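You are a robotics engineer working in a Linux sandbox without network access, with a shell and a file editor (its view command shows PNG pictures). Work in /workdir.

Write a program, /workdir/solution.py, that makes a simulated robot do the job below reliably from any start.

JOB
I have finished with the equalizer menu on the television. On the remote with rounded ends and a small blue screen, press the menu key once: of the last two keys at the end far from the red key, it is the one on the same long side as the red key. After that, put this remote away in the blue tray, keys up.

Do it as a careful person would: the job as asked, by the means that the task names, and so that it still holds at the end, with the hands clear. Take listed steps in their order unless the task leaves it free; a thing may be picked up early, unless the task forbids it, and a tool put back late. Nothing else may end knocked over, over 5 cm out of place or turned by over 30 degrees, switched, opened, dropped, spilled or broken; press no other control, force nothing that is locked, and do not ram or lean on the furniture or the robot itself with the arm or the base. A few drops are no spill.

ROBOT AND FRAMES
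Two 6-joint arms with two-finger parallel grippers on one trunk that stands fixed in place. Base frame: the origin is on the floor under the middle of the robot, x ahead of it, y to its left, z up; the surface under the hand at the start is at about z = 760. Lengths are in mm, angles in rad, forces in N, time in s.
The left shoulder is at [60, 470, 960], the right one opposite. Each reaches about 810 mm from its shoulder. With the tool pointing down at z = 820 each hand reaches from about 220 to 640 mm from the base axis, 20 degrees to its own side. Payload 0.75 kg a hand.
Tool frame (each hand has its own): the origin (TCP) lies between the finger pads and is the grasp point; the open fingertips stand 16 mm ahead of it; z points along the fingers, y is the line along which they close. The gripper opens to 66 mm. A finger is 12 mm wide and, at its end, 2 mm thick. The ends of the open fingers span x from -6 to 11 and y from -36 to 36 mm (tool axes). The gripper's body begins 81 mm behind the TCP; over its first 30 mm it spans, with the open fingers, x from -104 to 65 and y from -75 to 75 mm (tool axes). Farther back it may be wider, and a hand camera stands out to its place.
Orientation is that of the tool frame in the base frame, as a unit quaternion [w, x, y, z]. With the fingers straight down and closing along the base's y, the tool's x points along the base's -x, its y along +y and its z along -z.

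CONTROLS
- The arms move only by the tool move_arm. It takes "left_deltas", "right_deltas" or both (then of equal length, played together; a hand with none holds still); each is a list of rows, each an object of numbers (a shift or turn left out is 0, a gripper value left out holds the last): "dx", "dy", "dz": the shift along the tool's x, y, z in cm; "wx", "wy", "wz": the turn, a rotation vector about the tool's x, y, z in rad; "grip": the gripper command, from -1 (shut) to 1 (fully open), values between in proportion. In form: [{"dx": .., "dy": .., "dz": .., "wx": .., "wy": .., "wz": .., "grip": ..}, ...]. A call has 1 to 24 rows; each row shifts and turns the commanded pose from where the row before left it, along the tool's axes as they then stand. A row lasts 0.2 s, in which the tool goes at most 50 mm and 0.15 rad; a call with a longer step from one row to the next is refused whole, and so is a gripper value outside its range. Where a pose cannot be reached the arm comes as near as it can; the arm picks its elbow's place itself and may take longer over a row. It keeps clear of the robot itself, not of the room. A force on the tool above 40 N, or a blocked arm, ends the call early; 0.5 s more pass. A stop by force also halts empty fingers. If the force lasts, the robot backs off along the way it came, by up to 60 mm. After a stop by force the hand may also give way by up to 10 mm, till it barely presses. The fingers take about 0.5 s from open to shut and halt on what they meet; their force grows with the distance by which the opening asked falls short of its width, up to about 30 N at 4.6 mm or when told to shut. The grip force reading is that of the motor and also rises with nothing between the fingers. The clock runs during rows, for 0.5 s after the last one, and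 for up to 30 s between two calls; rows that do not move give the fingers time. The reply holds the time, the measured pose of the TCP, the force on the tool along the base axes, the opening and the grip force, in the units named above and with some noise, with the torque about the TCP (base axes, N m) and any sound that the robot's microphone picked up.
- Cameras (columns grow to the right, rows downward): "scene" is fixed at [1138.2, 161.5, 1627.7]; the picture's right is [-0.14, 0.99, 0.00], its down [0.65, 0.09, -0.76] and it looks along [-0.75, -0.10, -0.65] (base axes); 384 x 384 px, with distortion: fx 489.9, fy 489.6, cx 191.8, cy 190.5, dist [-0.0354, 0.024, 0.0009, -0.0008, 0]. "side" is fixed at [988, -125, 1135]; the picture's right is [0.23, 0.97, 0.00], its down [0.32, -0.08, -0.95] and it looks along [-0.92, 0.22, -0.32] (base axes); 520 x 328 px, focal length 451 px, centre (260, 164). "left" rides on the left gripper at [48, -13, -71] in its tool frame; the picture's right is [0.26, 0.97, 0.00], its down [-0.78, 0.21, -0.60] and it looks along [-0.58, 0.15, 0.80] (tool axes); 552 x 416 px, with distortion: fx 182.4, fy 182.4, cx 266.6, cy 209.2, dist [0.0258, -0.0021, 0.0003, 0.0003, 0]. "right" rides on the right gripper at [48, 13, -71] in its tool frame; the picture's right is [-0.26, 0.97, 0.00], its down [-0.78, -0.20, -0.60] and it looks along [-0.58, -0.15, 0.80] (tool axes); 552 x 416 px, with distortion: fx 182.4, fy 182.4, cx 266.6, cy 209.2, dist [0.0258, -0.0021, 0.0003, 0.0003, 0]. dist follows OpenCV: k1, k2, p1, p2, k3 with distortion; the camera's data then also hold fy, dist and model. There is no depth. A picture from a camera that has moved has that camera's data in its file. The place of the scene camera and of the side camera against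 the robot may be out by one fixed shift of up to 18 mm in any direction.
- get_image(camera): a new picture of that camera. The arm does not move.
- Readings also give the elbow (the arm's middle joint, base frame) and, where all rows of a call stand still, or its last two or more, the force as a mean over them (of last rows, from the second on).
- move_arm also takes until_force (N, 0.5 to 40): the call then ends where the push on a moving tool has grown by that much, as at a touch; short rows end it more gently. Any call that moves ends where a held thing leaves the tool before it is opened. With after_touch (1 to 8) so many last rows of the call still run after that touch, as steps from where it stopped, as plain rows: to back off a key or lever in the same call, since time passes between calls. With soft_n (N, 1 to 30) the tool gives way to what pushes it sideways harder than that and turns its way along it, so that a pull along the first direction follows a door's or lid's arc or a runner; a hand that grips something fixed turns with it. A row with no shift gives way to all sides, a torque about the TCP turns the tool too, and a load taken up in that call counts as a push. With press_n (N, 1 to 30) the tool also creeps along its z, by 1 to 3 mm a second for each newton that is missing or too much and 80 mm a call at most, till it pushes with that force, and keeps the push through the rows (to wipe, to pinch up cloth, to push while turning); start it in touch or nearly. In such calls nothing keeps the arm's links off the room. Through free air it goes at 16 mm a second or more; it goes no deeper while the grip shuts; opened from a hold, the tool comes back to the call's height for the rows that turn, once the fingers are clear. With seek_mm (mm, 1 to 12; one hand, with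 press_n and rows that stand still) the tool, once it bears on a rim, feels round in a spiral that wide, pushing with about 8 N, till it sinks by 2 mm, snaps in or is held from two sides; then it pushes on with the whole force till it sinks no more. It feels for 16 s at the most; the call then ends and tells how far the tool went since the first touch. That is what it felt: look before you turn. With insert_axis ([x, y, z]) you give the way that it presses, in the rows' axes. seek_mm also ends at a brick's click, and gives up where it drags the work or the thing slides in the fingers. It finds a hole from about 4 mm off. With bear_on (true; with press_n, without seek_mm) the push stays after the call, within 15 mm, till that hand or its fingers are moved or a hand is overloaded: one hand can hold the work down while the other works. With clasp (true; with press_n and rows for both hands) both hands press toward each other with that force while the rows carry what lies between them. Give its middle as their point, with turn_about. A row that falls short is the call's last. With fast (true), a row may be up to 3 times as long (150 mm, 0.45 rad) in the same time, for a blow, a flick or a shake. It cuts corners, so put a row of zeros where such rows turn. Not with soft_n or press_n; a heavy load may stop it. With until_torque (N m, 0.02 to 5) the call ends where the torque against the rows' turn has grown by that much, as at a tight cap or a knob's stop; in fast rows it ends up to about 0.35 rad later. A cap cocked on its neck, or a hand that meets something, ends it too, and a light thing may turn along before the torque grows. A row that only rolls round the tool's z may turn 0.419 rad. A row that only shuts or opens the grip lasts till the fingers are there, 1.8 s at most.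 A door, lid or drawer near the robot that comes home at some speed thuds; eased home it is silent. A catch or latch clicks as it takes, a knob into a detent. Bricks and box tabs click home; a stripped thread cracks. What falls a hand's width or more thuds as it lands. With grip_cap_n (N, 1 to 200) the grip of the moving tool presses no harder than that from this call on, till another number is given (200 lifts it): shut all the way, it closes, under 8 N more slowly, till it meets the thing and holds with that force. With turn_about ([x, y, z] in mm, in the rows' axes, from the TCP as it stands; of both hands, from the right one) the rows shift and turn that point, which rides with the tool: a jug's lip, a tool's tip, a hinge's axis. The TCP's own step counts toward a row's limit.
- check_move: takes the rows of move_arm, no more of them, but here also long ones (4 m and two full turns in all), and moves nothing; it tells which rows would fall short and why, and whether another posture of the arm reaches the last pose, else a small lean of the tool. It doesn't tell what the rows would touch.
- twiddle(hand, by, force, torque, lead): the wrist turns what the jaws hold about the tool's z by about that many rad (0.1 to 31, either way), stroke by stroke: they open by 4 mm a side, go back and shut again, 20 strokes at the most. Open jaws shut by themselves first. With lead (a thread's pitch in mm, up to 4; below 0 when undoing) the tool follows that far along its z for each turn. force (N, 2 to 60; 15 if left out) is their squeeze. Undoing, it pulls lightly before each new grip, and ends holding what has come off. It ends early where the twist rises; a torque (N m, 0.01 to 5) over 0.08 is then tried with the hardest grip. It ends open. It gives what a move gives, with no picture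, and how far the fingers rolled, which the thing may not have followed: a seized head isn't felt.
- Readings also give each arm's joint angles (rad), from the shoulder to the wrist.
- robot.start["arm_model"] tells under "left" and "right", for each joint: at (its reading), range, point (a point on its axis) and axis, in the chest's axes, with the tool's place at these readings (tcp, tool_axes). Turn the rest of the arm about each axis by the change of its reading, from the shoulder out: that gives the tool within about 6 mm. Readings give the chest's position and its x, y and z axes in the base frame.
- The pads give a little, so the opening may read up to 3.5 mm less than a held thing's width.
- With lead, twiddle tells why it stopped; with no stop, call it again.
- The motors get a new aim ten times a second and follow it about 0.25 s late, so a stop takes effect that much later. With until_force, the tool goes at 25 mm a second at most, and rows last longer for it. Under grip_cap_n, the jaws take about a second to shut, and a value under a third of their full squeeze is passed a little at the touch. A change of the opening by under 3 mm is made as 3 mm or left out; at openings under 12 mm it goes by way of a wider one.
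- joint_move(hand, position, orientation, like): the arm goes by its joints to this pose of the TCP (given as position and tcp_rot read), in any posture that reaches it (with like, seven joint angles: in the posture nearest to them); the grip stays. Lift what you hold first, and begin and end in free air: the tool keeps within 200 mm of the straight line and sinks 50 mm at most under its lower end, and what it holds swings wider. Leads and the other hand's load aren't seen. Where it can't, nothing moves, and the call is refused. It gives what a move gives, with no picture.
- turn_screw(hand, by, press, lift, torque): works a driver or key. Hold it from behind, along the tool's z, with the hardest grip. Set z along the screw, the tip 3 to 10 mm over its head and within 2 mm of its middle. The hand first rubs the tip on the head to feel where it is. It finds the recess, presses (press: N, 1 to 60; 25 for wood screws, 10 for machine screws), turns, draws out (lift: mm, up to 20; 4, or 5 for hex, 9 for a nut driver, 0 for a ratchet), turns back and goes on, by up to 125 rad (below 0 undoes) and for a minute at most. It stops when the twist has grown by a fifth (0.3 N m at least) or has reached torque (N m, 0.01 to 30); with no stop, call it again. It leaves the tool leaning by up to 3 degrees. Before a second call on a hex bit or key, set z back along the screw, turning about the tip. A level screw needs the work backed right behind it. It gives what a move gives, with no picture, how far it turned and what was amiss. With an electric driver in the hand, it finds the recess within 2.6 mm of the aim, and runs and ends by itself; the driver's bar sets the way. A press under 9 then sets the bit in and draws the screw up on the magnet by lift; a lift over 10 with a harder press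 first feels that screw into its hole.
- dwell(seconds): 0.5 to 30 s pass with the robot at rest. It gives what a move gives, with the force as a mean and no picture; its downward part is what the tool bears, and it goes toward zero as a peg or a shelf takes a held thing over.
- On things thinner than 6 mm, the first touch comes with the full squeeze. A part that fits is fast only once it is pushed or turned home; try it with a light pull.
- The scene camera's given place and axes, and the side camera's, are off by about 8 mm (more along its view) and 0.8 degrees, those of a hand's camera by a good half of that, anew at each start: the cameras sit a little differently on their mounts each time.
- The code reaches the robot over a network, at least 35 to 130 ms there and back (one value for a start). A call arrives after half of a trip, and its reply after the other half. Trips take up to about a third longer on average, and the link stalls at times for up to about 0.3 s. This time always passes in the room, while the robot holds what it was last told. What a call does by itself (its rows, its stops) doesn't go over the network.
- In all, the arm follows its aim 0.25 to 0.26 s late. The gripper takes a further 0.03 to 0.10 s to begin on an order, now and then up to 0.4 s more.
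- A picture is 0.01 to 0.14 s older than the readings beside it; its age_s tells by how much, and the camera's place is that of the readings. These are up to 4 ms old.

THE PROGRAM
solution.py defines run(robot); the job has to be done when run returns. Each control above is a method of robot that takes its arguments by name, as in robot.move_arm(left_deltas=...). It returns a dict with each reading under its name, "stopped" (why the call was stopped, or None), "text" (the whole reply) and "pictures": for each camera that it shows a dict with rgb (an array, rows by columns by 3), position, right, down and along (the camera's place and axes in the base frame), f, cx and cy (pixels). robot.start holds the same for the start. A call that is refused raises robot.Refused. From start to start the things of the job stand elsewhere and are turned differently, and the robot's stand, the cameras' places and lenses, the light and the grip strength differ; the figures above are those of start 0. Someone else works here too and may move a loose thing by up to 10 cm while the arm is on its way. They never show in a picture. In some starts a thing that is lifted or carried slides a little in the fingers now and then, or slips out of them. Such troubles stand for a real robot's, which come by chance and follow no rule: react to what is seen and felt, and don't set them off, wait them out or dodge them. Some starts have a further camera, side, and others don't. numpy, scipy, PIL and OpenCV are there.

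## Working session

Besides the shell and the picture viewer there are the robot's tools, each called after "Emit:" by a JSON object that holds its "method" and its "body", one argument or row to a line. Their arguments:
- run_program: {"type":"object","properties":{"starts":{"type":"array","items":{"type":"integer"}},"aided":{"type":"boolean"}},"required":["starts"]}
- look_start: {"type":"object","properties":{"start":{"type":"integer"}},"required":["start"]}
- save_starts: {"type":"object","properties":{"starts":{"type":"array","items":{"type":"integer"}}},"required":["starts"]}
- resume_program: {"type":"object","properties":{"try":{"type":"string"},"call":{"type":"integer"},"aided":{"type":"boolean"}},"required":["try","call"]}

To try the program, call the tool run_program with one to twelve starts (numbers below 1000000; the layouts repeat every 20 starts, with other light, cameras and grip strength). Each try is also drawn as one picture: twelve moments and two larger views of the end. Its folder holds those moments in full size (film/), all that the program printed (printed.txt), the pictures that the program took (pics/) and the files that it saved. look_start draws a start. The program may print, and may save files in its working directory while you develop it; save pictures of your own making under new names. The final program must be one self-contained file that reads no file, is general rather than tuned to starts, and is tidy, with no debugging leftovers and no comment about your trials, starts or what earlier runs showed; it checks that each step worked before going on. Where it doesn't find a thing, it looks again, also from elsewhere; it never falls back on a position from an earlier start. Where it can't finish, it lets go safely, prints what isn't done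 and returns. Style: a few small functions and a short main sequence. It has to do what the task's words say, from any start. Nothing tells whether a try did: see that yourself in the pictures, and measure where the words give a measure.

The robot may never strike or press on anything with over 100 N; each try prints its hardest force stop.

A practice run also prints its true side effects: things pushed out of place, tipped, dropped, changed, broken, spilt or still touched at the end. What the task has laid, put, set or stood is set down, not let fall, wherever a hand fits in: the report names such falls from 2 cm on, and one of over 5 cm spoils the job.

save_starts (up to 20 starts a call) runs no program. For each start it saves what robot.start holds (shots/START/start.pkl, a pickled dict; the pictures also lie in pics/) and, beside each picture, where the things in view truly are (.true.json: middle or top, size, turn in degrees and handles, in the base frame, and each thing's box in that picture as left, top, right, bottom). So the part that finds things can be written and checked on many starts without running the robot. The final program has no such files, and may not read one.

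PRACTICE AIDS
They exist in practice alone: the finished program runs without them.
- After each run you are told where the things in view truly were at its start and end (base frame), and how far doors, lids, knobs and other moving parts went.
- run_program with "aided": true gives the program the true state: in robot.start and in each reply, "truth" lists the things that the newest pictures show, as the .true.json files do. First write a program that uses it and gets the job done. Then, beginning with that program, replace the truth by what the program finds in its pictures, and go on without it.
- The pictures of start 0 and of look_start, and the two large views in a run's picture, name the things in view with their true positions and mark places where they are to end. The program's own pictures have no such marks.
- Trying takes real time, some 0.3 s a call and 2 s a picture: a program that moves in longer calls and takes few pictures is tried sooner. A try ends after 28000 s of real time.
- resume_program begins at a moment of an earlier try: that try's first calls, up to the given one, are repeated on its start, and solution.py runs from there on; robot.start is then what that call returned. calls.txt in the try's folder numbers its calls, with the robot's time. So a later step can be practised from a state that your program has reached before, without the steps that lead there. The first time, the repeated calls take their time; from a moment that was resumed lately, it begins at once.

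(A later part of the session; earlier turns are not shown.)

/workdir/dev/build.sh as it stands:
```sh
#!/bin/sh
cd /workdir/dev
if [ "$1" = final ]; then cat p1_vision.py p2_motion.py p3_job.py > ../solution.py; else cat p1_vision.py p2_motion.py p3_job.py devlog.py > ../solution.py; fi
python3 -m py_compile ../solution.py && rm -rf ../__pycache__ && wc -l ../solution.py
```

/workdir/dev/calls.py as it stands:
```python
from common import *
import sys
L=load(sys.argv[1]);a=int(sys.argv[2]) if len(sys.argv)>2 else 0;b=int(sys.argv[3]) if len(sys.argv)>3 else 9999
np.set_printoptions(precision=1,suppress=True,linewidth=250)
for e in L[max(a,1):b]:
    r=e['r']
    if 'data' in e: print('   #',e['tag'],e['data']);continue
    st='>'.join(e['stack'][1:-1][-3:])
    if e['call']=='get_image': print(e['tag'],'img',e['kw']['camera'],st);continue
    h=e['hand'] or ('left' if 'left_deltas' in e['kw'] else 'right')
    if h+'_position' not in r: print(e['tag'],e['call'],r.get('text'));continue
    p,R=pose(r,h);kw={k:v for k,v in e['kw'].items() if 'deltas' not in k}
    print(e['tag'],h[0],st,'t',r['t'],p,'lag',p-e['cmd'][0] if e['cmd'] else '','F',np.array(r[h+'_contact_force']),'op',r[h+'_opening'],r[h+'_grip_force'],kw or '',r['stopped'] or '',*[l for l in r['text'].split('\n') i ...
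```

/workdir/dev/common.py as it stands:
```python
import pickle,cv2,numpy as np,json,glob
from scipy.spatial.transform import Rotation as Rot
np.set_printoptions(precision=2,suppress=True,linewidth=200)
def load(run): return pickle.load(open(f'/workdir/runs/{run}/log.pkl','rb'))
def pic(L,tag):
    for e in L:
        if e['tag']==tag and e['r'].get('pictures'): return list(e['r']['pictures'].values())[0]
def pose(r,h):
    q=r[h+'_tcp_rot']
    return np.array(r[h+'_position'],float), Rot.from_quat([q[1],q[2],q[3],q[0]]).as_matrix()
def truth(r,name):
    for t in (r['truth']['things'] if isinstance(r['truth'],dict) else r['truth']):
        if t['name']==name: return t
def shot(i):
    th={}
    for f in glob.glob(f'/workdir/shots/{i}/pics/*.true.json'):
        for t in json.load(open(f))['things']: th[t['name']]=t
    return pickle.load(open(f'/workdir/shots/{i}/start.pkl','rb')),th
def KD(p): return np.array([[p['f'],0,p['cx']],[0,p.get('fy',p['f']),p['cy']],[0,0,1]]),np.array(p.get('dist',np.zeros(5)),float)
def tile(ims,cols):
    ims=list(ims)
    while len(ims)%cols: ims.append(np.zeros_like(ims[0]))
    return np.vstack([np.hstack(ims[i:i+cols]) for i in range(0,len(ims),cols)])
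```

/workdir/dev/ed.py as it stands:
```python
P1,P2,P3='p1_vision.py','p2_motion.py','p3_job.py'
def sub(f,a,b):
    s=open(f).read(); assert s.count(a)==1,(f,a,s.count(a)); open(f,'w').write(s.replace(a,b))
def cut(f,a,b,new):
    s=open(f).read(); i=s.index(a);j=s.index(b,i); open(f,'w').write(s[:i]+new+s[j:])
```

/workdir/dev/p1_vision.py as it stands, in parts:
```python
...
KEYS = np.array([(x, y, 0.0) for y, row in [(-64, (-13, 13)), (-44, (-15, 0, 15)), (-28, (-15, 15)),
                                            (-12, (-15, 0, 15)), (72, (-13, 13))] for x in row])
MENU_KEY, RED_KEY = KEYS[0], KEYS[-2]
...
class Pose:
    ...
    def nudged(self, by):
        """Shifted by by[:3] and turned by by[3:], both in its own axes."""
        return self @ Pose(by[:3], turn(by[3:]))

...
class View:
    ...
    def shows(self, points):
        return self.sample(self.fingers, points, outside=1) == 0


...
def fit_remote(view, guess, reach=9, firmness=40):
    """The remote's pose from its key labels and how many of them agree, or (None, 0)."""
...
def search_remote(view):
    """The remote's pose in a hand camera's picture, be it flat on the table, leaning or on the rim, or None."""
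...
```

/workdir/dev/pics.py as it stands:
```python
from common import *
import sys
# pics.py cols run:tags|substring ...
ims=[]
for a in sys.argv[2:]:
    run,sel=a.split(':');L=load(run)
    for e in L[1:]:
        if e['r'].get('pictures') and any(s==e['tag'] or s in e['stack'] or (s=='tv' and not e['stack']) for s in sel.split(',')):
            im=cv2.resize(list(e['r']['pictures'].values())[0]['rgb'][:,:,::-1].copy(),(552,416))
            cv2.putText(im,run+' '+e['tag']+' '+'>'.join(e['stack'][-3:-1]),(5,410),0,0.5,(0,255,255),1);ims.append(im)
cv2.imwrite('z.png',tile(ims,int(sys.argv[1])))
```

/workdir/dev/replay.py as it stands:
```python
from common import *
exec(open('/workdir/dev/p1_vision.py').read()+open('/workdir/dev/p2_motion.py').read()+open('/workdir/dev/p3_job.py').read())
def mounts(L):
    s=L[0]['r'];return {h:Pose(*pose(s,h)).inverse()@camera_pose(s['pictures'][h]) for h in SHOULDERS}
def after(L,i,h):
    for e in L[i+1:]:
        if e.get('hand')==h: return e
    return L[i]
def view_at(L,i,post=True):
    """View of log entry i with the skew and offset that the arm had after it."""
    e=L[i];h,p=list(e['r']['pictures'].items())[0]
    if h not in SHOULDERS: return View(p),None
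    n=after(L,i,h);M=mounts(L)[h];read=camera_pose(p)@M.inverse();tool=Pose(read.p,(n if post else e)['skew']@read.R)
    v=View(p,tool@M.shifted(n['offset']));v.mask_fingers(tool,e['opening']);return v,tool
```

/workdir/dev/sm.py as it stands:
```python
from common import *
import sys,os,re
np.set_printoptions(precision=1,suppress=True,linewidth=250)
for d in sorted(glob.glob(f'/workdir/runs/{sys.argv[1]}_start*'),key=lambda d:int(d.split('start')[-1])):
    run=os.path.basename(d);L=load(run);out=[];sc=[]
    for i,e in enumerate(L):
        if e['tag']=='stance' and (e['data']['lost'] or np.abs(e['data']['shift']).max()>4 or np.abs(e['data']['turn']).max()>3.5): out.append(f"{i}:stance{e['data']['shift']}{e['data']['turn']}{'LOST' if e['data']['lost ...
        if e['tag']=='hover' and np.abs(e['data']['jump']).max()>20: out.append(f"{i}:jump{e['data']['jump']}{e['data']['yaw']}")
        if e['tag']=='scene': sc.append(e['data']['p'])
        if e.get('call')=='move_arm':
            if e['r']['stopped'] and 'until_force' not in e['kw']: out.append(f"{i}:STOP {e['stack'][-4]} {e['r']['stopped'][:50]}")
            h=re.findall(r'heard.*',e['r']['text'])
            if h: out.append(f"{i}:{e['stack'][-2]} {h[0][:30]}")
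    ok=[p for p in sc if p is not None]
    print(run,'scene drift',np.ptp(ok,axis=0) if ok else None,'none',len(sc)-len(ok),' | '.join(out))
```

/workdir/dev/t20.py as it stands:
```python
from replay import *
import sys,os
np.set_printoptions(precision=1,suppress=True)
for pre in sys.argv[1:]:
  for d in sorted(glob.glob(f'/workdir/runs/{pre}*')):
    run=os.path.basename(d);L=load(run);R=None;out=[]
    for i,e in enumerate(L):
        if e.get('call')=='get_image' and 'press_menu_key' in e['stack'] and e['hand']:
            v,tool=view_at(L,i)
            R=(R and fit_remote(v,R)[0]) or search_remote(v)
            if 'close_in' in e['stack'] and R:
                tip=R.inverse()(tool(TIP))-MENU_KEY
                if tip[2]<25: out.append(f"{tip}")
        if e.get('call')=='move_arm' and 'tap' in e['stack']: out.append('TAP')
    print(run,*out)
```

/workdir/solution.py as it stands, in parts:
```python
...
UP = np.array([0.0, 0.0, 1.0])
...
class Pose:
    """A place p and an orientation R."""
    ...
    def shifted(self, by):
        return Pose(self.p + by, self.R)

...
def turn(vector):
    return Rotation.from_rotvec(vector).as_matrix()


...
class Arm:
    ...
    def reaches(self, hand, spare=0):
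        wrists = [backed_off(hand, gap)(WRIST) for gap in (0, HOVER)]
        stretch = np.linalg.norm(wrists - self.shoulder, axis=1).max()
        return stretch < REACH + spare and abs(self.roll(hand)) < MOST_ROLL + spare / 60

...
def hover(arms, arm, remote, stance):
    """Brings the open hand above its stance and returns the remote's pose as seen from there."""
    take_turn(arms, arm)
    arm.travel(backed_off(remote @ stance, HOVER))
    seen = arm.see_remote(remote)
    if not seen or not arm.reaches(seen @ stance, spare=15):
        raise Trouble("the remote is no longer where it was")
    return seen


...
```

Emit:
{"method": "run_program", "body": {
  "starts": [217,237,257,236]
}}

```text
start 217: the program ran to its end; ended at 61 s after 53 calls; force stops 0; side effects: none; picture: runs/016_start217/film.png
truly, at the start (base frame, mm): universal remote menu key middle [381.0, -6.0, 779.0], slid to -0.0 (shut 0.0, open 1.0); universal remote middle [390.0, 59.0, 769.0], turned 4.0 degrees; blue parts tray top [380.0, 480.0, 764.0], turned 0.0 degrees; universal remote quieter key middle [378.0, 14.0, 779.0], slid to -0.0 (shut 0.0, open 1.0); universal remote down key middle [393.0, 15.0, 779.0], slid to -0.0 (shut 0.0, open 1.0); universal remote left key middle [377.0, 30.0, 779.0], slid to -0.0 (shut 0.0, open 1.0); universal remote mute key middle [407.0, -4.0, 779.0], slid to -0.0 (shut 0.0, open 1.0); universal remote louder key middle [408.0, 16.0, 779.0], slid to -0.0 (shut 0.0, open 1.0); universal remote aspect key middle [376.0, 46.0, 779.0], slid to -0.0 (shut 0.0, open 1.0); universal remote right key middle [407.0, 32.0, 779.0], slid to -0.0 (shut 0.0, open 1.0); universal remote up key middle [391.0, 47.0, 779.0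], slid to -0.0 (shut 0.0, open 1.0); universal remote av key middle [406.0, 48.0, 779.0], slid to -0.0 (shut 0.0, open 1.0); universal remote power key middle [372.0, 130.0, 779.0], slid to -0.0 (shut 0.0, open 1.0); universal remote source key middle [398.0, 132.0, 779.0], slid to -0.0 (shut 0.0, open 1.0); parts tray middle [380.0, 480.0, 785.0], turned 0.0 degrees; light pen plug middle [486.0, 51.0, 767.0], turned 0.0 degrees
truly, at the end (base frame, mm): universal remote menu key middle [375.0, 409.0, 783.0], slid to -0.0 (shut 0.0, open 1.0); universal remote middle [389.0, 472.0, 773.0], turned -1.0 degrees; blue parts tray top [380.0, 480.0, 764.0], turned 0.0 degrees; universal remote mute key middle [401.0, 408.0, 783.0], slid to -0.0 (shut 0.0, open 1.0); universal remote quieter key middle [374.0, 429.0, 783.0], slid to -0.0 (shut 0.0, open 1.0); universal remote down key middle [389.0, 428.0, 783.0], slid to -0.0 (shut 0.0, open 1.0); universal remote left key middle [374.0, 445.0, 783.0], slid to -0.0 (shut 0.0, open 1.0); universal remote louder key middle [404.0, 428.0, 783.0], slid to -0.0 (shut 0.0, open 1.0); universal remote right key middle [404.0, 444.0, 783.0], slid to -0.0 (shut 0.0, open 1.0); universal remote aspect key middle [374.0, 461.0, 783.0], slid to -0.0 (shut 0.0, open 1.0); universal remote up key middle [389.0, 460.0, 783.0], slid to -0.0 (shut 0.0, open 1.0); universal remote av key middle [404.0, 460.0, 783.0], slid to -0.0 (shut 0.0, open 1.0); parts tray middle [380.0, 480.0, 785.0], turned 0.0 degrees; light pen cord middle [499.0, -207.0, 763.0]; universal remote power key middle [378.0, 545.0, 783.0], slid to -0.0 (shut 0.0, open 1.0); universal remote source key middle [404.0, 544.0, 783.0], slid to -0.0 (shut 0.0, open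 1.0)
truly, parts that move: universal remote menu key slides from 0 (shut) to 1 (open) mm: -0 at the start, -0 to -0 on the way, -0 at the end; universal remote quieter key slides from 0 (shut) to 1 (open) mm: -0 at the start, -0 to -0 on the way, -0 at the end; universal remote down key slides from 0 (shut) to 1 (open) mm: -0 at the start, -0 to -0 on the way, -0 at the end; universal remote left key slides from 0 (shut) to 1 (open) mm: -0 at the start, -0 to -0 on the way, -0 at the end; universal remote mute key slides from 0 (shut) to 1 (open) mm: -0 at the start, -0 to -0 on the way, -0 at the end; universal remote louder key slides from 0 (shut) to 1 (open) mm: -0 at the start, -0 to -0 on the way, -0 at the end; universal remote aspect key slides from 0 (shut) to 1 (open) mm: -0 at the start, -0 to -0 on the way, -0 at the end; universal remote right key slides from 0 (shut) to 1 (open) mm: -0 at the start, -0 to -0 on the way, -0 at the end
Done: press the menu key once
Done: lay the remote in the tray, keys up
Done: take the hands away

start 237: the program ran to its end; ended at 60 s after 53 calls; force stops 0; side effects: none; picture: runs/016_start237/film.png
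truly, at the start (base frame, mm): universal remote menu key middle [381.0, -6.0, 779.0], slid to -0.0 (shut 0.0, open 1.0); universal remote middle [390.0, 59.0, 769.0], turned 4.0 degrees; blue parts tray top [380.0, 480.0, 764.0], turned 0.0 degrees; universal remote quieter key middle [378.0, 14.0, 779.0], slid to -0.0 (shut 0.0, open 1.0); universal remote left key middle [377.0, 30.0, 779.0], slid to -0.0 (shut 0.0, open 1.0); universal remote aspect key middle [376.0, 46.0, 779.0], slid to -0.0 (shut 0.0, open 1.0); universal remote down key middle [393.0, 15.0, 779.0], slid to -0.0 (shut 0.0, open 1.0); universal remote up key middle [391.0, 47.0, 779.0], slid to -0.0 (shut 0.0, open 1.0); universal remote louder key middle [408.0, 16.0, 779.0], slid to -0.0 (shut 0.0, open 1.0); universal remote right key middle [407.0, 32.0, 779.0], slid to -0.0 (shut 0.0, open 1.0); universal remote mute key middle [407.0, -4.0, 779.0], slid to -0.0 (shut 0.0, open 1.0); universal remote av key middle [406.0, 48.0, 779.0], slid to -0.0 (shut 0.0, open 1.0); universal remote power key middle [372.0, 130.0, 779.0], slid to -0.0 (shut 0.0, open 1.0); universal remote source key middle [398.0, 132.0, 779.0], slid to -0.0 (shut 0.0, open 1.0); light pen plug middle [486.0, 51.0, 767.0], turned 0.0 degrees; parts tray middle [380.0, 480.0, 785.0], turned 0.0 degrees
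truly, at the end (base frame, mm): universal remote menu key middle [379.0, 406.0, 783.0], slid to -0.0 (shut 0.0, open 1.0); universal remote middle [393.0, 470.0, 773.0], turned -1.0 degrees; blue parts tray top [380.0, 480.0, 764.0], turned 0.0 degrees; universal remote mute key middle [405.0, 406.0, 783.0], slid to -0.0 (shut 0.0, open 1.0); universal remote quieter key middle [377.0, 426.0, 783.0], slid to -0.0 (shut 0.0, open 1.0); universal remote down key middle [392.0, 426.0, 783.0], slid to -0.0 (shut 0.0, open 1.0); universal remote left key middle [377.0, 442.0, 783.0], slid to -0.0 (shut 0.0, open 1.0); universal remote louder key middle [407.0, 426.0, 783.0], slid to -0.0 (shut 0.0, open 1.0); universal remote right key middle [407.0, 442.0, 783.0], slid to -0.0 (shut 0.0, open 1.0); universal remote aspect key middle [378.0, 458.0, 783.0], slid to -0.0 (shut 0.0, open 1.0); universal remote up key middle [393.0, 458.0, 783.0], slid to -0.0 (shut 0.0, open 1.0); universal remote av key middle [408.0, 458.0, 783.0], slid to -0.0 (shut 0.0, open 1.0); parts tray middle [380.0, 480.0, 785.0], turned 0.0 degrees; light pen cord middle [499.0, -207.0, 763.0]; universal remote power key middle [381.0, 542.0, 783.0], slid to -0.0 (shut 0.0, open 1.0); universal remote source key middle [407.0, 542.0, 783.0], slid to -0.0 (shut 0.0, open 1.0)
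truly, parts that move: universal remote menu key slides from 0 (shut) to 1 (open) mm: -0 at the start, -0 to -0 on the way, -0 at the end; universal remote quieter key slides from 0 (shut) to 1 (open) mm: -0 at the start, -0 to -0 on the way, -0 at the end; universal remote left key slides from 0 (shut) to 1 (open) mm: -0 at the start, -0 to -0 on the way, -0 at the end; universal remote aspect key slides from 0 (shut) to 1 (open) mm: -0 at the start, -0 to -0 on the way, -0 at the end; universal remote down key slides from 0 (shut) to 1 (open) mm: -0 at the start, -0 to -0 on the way, -0 at the end; universal remote up key slides from 0 (shut) to 1 (open) mm: -0 at the start, -0 to -0 on the way, -0 at the end; universal remote louder key slides from 0 (shut) to 1 (open) mm: -0 at the start, -0 to -0 on the way, -0 at the end; universal remote right key slides from 0 (shut) to 1 (open) mm: -0 at the start, -0 to -0 on the way, -0 at the end
Done: press the menu key once
Done: lay the remote in the tray, keys up
Done: take the hands away

start 257: the program ran to its end; ended at 86 s after 74 calls; force stops 0; side effects: none; picture: runs/016_start257/film.png
truly, at the start (base frame, mm): universal remote menu key middle [381.0, -6.0, 779.0], slid to -0.0 (shut 0.0, open 1.0); universal remote middle [390.0, 59.0, 769.0], turned 4.0 degrees; blue parts tray top [380.0, 480.0, 764.0], turned 0.0 degrees; universal remote aspect key middle [376.0, 46.0, 779.0], slid to -0.0 (shut 0.0, open 1.0); universal remote left key middle [377.0, 30.0, 779.0], slid to -0.0 (shut 0.0, open 1.0); universal remote quieter key middle [378.0, 14.0, 779.0], slid to -0.0 (shut 0.0, open 1.0); universal remote up key middle [391.0, 47.0, 779.0], slid to -0.0 (shut 0.0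, open 1.0); universal remote down key middle [393.0, 15.0, 779.0], slid to -0.0 (shut 0.0, open 1.0); universal remote av key middle [406.0, 48.0, 779.0], slid to -0.0 (shut 0.0, open 1.0); universal remote right key middle [407.0, 32.0, 779.0], slid to -0.0 (shut 0.0, open 1.0); universal remote louder key middle [408.0, 16.0, 779.0], slid to -0.0 (shut 0.0, open 1.0); universal remote mute key middle [407.0, -4.0, 779.0], slid to -0.0 (shut 0.0, open 1.0); universal remote power key middle [372.0, 130.0, 779.0], slid to -0.0 (shut 0.0, open 1.0); universal remote source key middle [398.0, 132.0, 779.0], slid to -0.0 (shut 0.0, open 1.0); parts tray middle [380.0, 480.0, 785.0], turned 0.0 degrees; light pen plug middle [486.0, 51.0, 767.0], turned 0.0 degrees
truly, at the end (base frame, mm): universal remote menu key middle [372.0, 404.0, 783.0], slid to -0.0 (shut 0.0, open 1.0); universal remote middle [385.0, 468.0, 773.0], turned 0.0 degrees; blue parts tray top [380.0, 480.0, 764.0], turned 0.0 degrees; universal remote mute key middle [398.0, 404.0, 783.0], slid to -0.0 (shut 0.0, open 1.0); universal remote quieter key middle [370.0, 424.0, 783.0], slid to -0.0 (shut 0.0, open 1.0); universal remote down key middle [385.0, 424.0, 783.0], slid to -0.0 (shut 0.0, open 1.0); universal remote left key middle [370.0, 440.0, 783.0], slid to -0.0 (shut 0.0, open 1.0); universal remote louder key middle [400.0, 424.0, 783.0], slid to -0.0 (shut 0.0, open 1.0); universal remote right key middle [400.0, 440.0, 783.0], slid to -0.0 (shut 0.0, open 1.0); universal remote aspect key middle [370.0, 456.0, 783.0], slid to -0.0 (shut 0.0, open 1.0); universal remote up key middle [385.0, 456.0, 783.0], slid to -0.0 (shut 0.0, open 1.0); universal remote av key middle [400.0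, 456.0, 783.0], slid to -0.0 (shut 0.0, open 1.0); parts tray middle [380.0, 480.0, 785.0], turned 0.0 degrees; light pen cord middle [499.0, -207.0, 763.0]; universal remote power key middle [373.0, 540.0, 783.0], slid to -0.0 (shut 0.0, open 1.0); universal remote source key middle [399.0, 540.0, 783.0], slid to -0.0 (shut 0.0, open 1.0)
truly, parts that move: universal remote menu key slides from 0 (shut) to 1 (open) mm: -0 at the start, -0 to -0 on the way, -0 at the end; universal remote aspect key slides from 0 (shut) to 1 (open) mm: -0 at the start, -0 to -0 on the way, -0 at the end; universal remote left key slides from 0 (shut) to 1 (open) mm: -0 at the start, -0 to -0 on the way, -0 at the end; universal remote quieter key slides from 0 (shut) to 1 (open) mm: -0 at the start, -0 to -0 on the way, -0 at the end; universal remote up key slides from 0 (shut) to 1 (open) mm: -0 at the start, -0 to -0 on the way, -0 at the end; universal remote down key slides from 0 (shut) to 1 (open) mm: -0 at the start, -0 to -0 on the way, -0 at the end; universal remote av key slides from 0 (shut) to 1 (open) mm: -0 at the start, -0 to -0 on the way, -0 at the end; universal remote right key slides from 0 (shut) to 1 (open) mm: -0 at the start, -0 to -0 on the way, -0 at the end
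Trouble: stopped in row 1 (left hand): the held thing left the tool; the commanded pose is now the measured one
Done: press the menu key once
Done: lay the remote in the tray, keys up
Done: take the hands away

start 236: the program ran to its end; ended at 116 s after 103 calls; force stops 0; side effects: none; picture: runs/016_start236/film.png
truly, at the start (base frame, mm): universal remote menu key middle [375.0, -160.0, 779.0], slid to -0.0 (shut 0.0, open 1.0); universal remote middle [405.0, -102.0, 769.0], turned -16.0 degrees; blue parts tray top [430.0, 130.0, 764.0], turned 0.0 degrees; parts tray middle [430.0, 130.0, 785.0], turned 0.0 degrees; universal remote power key middle [412.0, -29.0, 779.0], slid to -0.0 (shut 0.0, open 1.0); universal remote source key middle [437.0, -36.0, 779.0], slid to -0.0 (shut 0.0, open 1.0); universal remote aspect key middle [387.0, -110.0, 779.0], slid to -0.0 (shut 0.0, open 1.0); universal remote up key middle [402.0, -114.0, 779.0], slid to -0.0 (shut 0.0, open 1.0); universal remote left key middle [383.0, -125.0, 779.0], slid to -0.0 (shut 0.0, open 1.0); universal remote av key middle [416.0, -118.0, 779.0], slid to -0.0 (shut 0.0, open 1.0); universal remote mute key middle [400.0, -167.0, 779.0], slid to -0.0 (shut 0.0, open 1.0); universal remote quieter key middle [379.0, -140.0, 779.0], slid to -0.0 (shut 0.0, open 1.0); universal remote down key middle [393.0, -144.0, 779.0], slid to -0.0 (shut 0.0, open 1.0); universal remote right key middle [412.0, -133.0, 779.0], slid to -0.0 (shut 0.0, open 1.0); universal remote louder key middle [408.0, -148.0, 779.0], slid to -0.0 (shut 0.0, open 1.0); power adapter middle [648.0, 153.0, 811.0], turned -78.0 degrees
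truly, at the end (base frame, mm): universal remote menu key middle [416.0, 60.0, 783.0], slid to -0.0 (shut 0.0, open 1.0); universal remote middle [431.0, 123.0, 773.0], turned -2.0 degrees; blue parts tray top [430.0, 130.0, 764.0], turned 0.0 degrees; universal remote power key middle [420.0, 195.0, 783.0], slid to -0.0 (shut 0.0, open 1.0); universal remote source key middle [446.0, 195.0, 783.0], slid to -0.0 (shut 0.0, open 1.0); light pen plug middle [536.0, -299.0, 767.0], turned 0.0 degrees; parts tray middle [430.0, 130.0, 785.0], turned 0.0 degrees; universal remote aspect key middle [415.0, 112.0, 783.0], slid to -0.0 (shut 0.0, open 1.0); universal remote up key middle [430.0, 111.0, 783.0], slid to -0.0 (shut 0.0, open 1.0); universal remote av key middle [445.0, 111.0, 783.0], slid to -0.0 (shut 0.0, open 1.0); universal remote left key middle [415.0, 96.0, 783.0], slid to -0.0 (shut 0.0, open 1.0); universal remote right key middle [445.0, 95.0, 783.0], slid to -0.0 (shut 0.0, open 1.0); universal remote quieter key middle [414.0, 80.0, 783.0], slid to -0.0 (shut 0.0, open 1.0); power board switch middle [615.0, 323.0, 796.0], turned to 12.0 degrees (shut -12.0, open 12.0); universal remote down key middle [429.0, 79.0, 783.0], slid to -0.0 (shut 0.0, open 1.0); universal remote louder key middle [444.0, 79.0, 783.0], slid to -0.0 (shut 0.0, open 1.0)
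truly, parts that move: universal remote menu key slides from 0 (shut) to 1 (open) mm: -0 at the start, -0 to -0 on the way, -0 at the end; universal remote power key slides from 0 (shut) to 1 (open) mm: -0 at the start, -0 to -0 on the way, -0 at the end; universal remote source key slides from 0 (shut) to 1 (open) mm: -0 at the start, -0 to -0 on the way, -0 at the end; universal remote aspect key slides from 0 (shut) to 1 (open) mm: -0 at the start, -0 to -0 on the way, -0 at the end; universal remote up key slides from 0 (shut) to 1 (open) mm: -0 at the start, -0 to -0 on the way, -0 at the end; universal remote left key slides from 0 (shut) to 1 (open) mm: -0 at the start, -0 to -0 on the way, -0 at the end; universal remote av key slides from 0 (shut) to 1 (open) mm: -0 at the start, -0 to -0 on the way, -0 at the end; universal remote mute key slides from 0 (shut) to 1 (open) mm: -0 at the start, -0 to -0 on the way, -0 at the end
Trouble: stopped in row 4 (right hand): the held thing left the tool; the commanded pose is now the measured one
Done: press the menu key once
Done: lay the remote in the tray, keys up
Done: take the hands away
```

```bash
cd /workdir/dev && python3 sm.py 016; python3 t20.py 016; python3 calls.py 016_start217 1 22 | cut -c1-160; python3 calls.py 015_start217 56 72 | cut -c1-220;  python3 pics.py 4 $(for s in 217 237 257 236; do echo 016_start$s:tv; done)
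```

```text
016_start217 scene drift [0. 0.] none 0 17:tap heard: click | 52:stance[-0.2  1.7  7.2][-3.9  0.4  0.4]
016_start236 scene drift [0. 0.] none 0 17:tap heard: click | 44:STOP steer stopped in row 4 (right hand): the held thing left
016_start237 scene drift [0. 0.] none 0 17:tap heard: click
016_start257 scene drift [1. 1.] none 0 17:tap heard: click | 42:STOP steer stopped in row 1 (left hand): the held thing left  | 76:stance[-0.2  1.4  5.5][-3.4  0.3  0.2]
016_start217 [-2.8 -1.5 15.2] [-1.2  1.8  9.3] TAP
016_start236 [-0.4  0.5 18.4] [ 1.2 -0.3 11.3] TAP
016_start237 [-1.3  0.4 18.4] [-2.1 -0.3  8.5] TAP
016_start257 [-4.4 -2.1 14.4] [-0.1  3.4 10. ] TAP
1 img right press_menu_key>find_remote>see_remote
2 l travel>move>play t 3.8 [ 328.4  333.2 1008.5] lag [-1.6  4.2 -1.5] F [-10.2   6.4  -4.9] op 66.0 0.1  
3 r travel>move>play t 6.9 [373.8 -22.  891.7] lag [ -0.9  -0.6 -12.3] F [15.  22.2  0.5] op 66.0 0.1  
4 img right hover>hover>see_remote
   # hover {'jump': array([-3.,  5.,  2.]), 'yaw': 1}
6 r persist>press_menu_key>grip t 8.4 [374.2 -22.3 891.9] lag [ -0.5  -0.9 -12.1] F [13.1 18.1 -0.3] op 0.0 25.3  
7 r close_in>move>play t 9.4 [378.9  -9.9 870.6] lag [1.7 1.3 9.5] F [-0.2  0.4  4.4] op 0.0 25.1  
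8 img right press_menu_key>close_in>see_remote
9 r close_in>shift>play t 10.4 [378.1  -7.5 844. ] lag [ 2.6  3.6 10.6] F [4.  5.3 5.9] op 0.0 25.2  
10 img right press_menu_key>close_in>see_remote
11 r close_in>shift>play t 11.6 [377.   -8.1 826.1] lag [ 2.3  2.8 10.4] F [3.4 5.4 4.9] op 0.0 25.7  
12 img right press_menu_key>close_in>see_remote
13 r close_in>shift>play t 12.8 [375.9  -8.5 811.2] lag [0.8 0.3 6.3] F [ -7.5 -13.5   3.3] op 0.0 25.4  
14 img right press_menu_key>close_in>see_remote
15 r close_in>shift>play t 13.9 [377.4  -5.  805.5] lag [0.5 0.3 5.3] F [-12.9 -20.9   2. ] op 0.0 25.6  
16 img right press_menu_key>close_in>see_remote
17 r persist>press_menu_key>tap t 16.2 [369.  -14.5 862.8] lag [  2.4   0.3 -11.1] F [12.3 17.  -2.1] op 0.0 25.0   heard: click
18 r withdraw>shift>play t 17.2 [363.3 -22.8 903.7] lag [ -0.3  -3.  -16.3] F [-1.7 -3.5 -8.7] op 0.0 25.3  
19 r put_away>withdraw>grip t 18.4 [362.7 -22.4 905.9] lag [ -0.9  -2.6 -14.1] F [ 3.9  4.6 -4.7] op 65.5 0.0  
20 img right put_away>find_remote>see_remote
21 img scene find_tray>scene_tray>scene_tray
56 l pick_up>shift>play t 51.8 [384.8  56.6 782.3] lag [ 1.2 -0.9  2.4] F [ 1.7 -2.8  5.7] op 66.0 0.1  
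57 l carry_to_tray>pick_up>grip t 53.3 [385.   56.7 782. ] lag [ 1.4 -0.8  2.1] F [ 3.9 -5.7  7.3] op 49.5 33.1  
58 l steer>move>play t 54.5 [381.9  61.4 820.5] lag [ -3.6   6.2 -27.3] F [ 2.  -3.9 -9.3] op 49.5 33.0  
59 l steer>move>play t 55.5 [382.   61.9 847.3] lag [ -3.5   6.7 -29.9] F [ -2.1   1.1 -10.3] op 49.5 32.9  
60 img left carry>stance_now>stance_now
   # stance {'shift': array([0.1, 0.6, 0.4]), 'turn': array([ 4.5, -1.8,  1.1]), 'lost': False}
62 l steer>move>play t 58.5 [380.7 230.8 869.7] lag [  1.  -98.  -10.4] F [ 0.7 -0.1  0.9] op 0.0 25.5  stopped in row 8 (left hand): the held thing left the tool; the commanded pose is now the measured one
63 l withdraw>shift>play t 59.5 [379.2 230.9 907.9] lag [ -1.3   3.7 -12.1] F [-1.8  1.4 -9.9] op 0.0 25.8  
64 l let_go>withdraw>grip t 60.6 [379.8 230.6 910.3] lag [-0.7  3.4 -9.7] F [-0.1  0.3 -7.2] op 65.5 0.2  
65 img left put_away>find_remote>see_remote
66 img scene find_tray>scene_tray>scene_tray
   # scene {'p': array([375., 467.])}
68 l travel>move>play t 65.8 [ 306.8  465.6 1007. ] lag [ 2.1 -1.2 -3. ] F [12.  -0.5  1.7] op 65.5 0.0  
69 img left carry_to_tray>measure_tray>see_tray
70 img scene carry_to_tray>scene_tray>scene_tray
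   # scene {'p': array([375., 467.])}
```

View /workdir/dev/z.png

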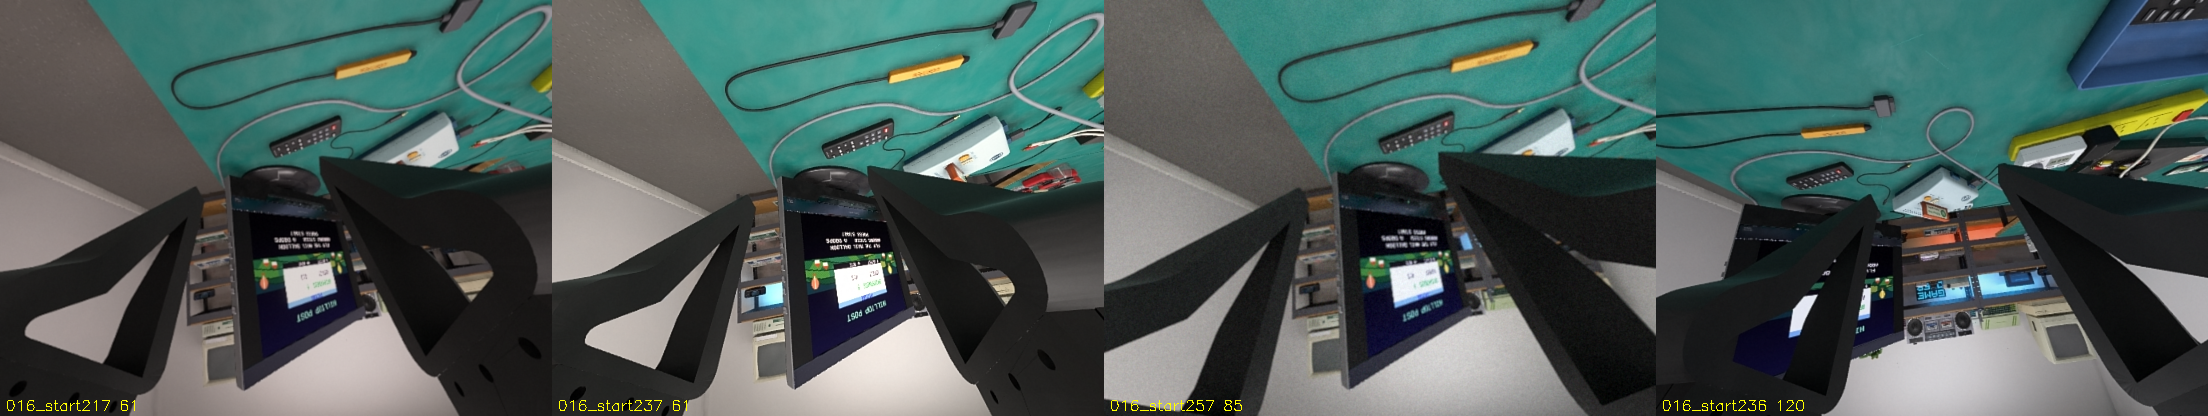

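```bash
cd /workdir/dev && cat > t24.py <<'E'
from replay import *
import sys,os
from multiprocessing import Pool
np.set_printoptions(precision=1,suppress=True,linewidth=220)
def job(run):
    L=load(run);out=[];R=None;rng=np.random.default_rng(1)
    for i,e in enumerate(L):
        if e.get('call')=='get_image' and e['hand'] and 'press_menu_key' in e['stack']:
            v,tool=view_at(L,i);R=(R and fit_remote(v,R)[0]) or search_remote(v)
            if R is None or 'find_remote' in e['stack']: continue
            for d in [(0,16),(0,-16),(0,20),(0,-20),(0,32),(0,-32),(15,0),(-15,0),(15,16),(-15,-16),(15,-16),(0,84),(0,-84)]:
                g=R.nudged(np.r_[np.array(d)+rng.normal(0,2,2),0,0,0,rng.normal(0,.03)])
                P,n=fit_remote(v,g)
                err=P and np.linalg.norm(P(MENU_KEY)-R(MENU_KEY))
                out.append((run,i,e['stack'][-3],d,n,v.shows(R(KEYS)).sum(),err))
    return out
runs=sys.argv[1:]
with Pool(2) as p: res=sum(p.map(job,runs),[])
bad=[r for r in res if r[-1] and r[-1]>3]
print(len(res),'none',sum(r[-1] is None for r in res),'false',len(bad))
for r in bad: print(r)
E
time OMP_NUM_THREADS=1 python3 t24.py 015_start200 015_start206 015_start217 015_start234 015_start231 015_start232
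```

```text
546 none 452 false 0
real	1m7.092s
user	2m9.084s
sys	0m0.314s
```

```bash
cd /workdir/dev && python3 - <<'E'
from common import *
J=[]
for d in sorted(glob.glob('/workdir/runs/01[0-6]_start*')):
    import os
    L=load(os.path.basename(d))
    J+=[(round(float(np.linalg.norm(e['data']['jump']))),e['data']['yaw'],os.path.basename(d)) for e in L if e['tag']=='hover']
print(len(J),sorted(J)[-12:])
from ed import *
sub(P3,'''    if not seen or not arm.reaches(seen @ stance, spare=15):
''','''    if not seen or np.linalg.norm(seen.p - remote.p) > 35 or not arm.reaches(seen @ stance, spare=15):
''')
E
cat > moved.py <<'E'


# ---- development probe: the first belief of the remote's and the tray's place is wrong
_rng = np.random.default_rng()
def _off(most):
    a = _rng.uniform(0, 2 * np.pi); return most * np.array([np.cos(a), np.sin(a), 0])
_seen = set(); _find = find_remote
def find_remote(arms):
    remote, arm = _find(arms); who = _sys._getframe(1).f_code.co_name
    if who not in _seen:
        _seen.add(who); by = _off(_rng.uniform(25, 100)); print('fake', who, by.round())
        remote = Pose(remote.p + by, turn(_rng.uniform(-.3, .3) * UP) @ remote.R)
    return remote, arm
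_measure, _scene, _fake = measure_tray, scene_tray, {}
def measure_tray(*a):
    t = _measure(*a)
    if 'by' not in _fake: _fake['by'] = _fake['next'] = _off(70); print('fake tray', _fake['by'].round()); t = t.shifted(_fake['by'])
    return t
def scene_tray(*a):
    t = _scene(*a)
    return t.shifted(_fake.pop('next')) if 'next' in _fake else t
E
./build.sh; cat moved.py >> ../solution.py
```

```text
128 [(15, 2, '011_start118'), (15, 2, '014_start12'), (16, -1, '015_start206'), (16, -1, '015_start232'), (16, 2, '014_start7'), (16, 2, '014_start7'), (18, 3, '013_start1'), (20, 0, '013_start1'), (21, -2, '015_start217'), (22, 0, '013_start9'), (30, -1, '014_start7'), (32, 0, '013_start1')]
973 ../solution.py
```

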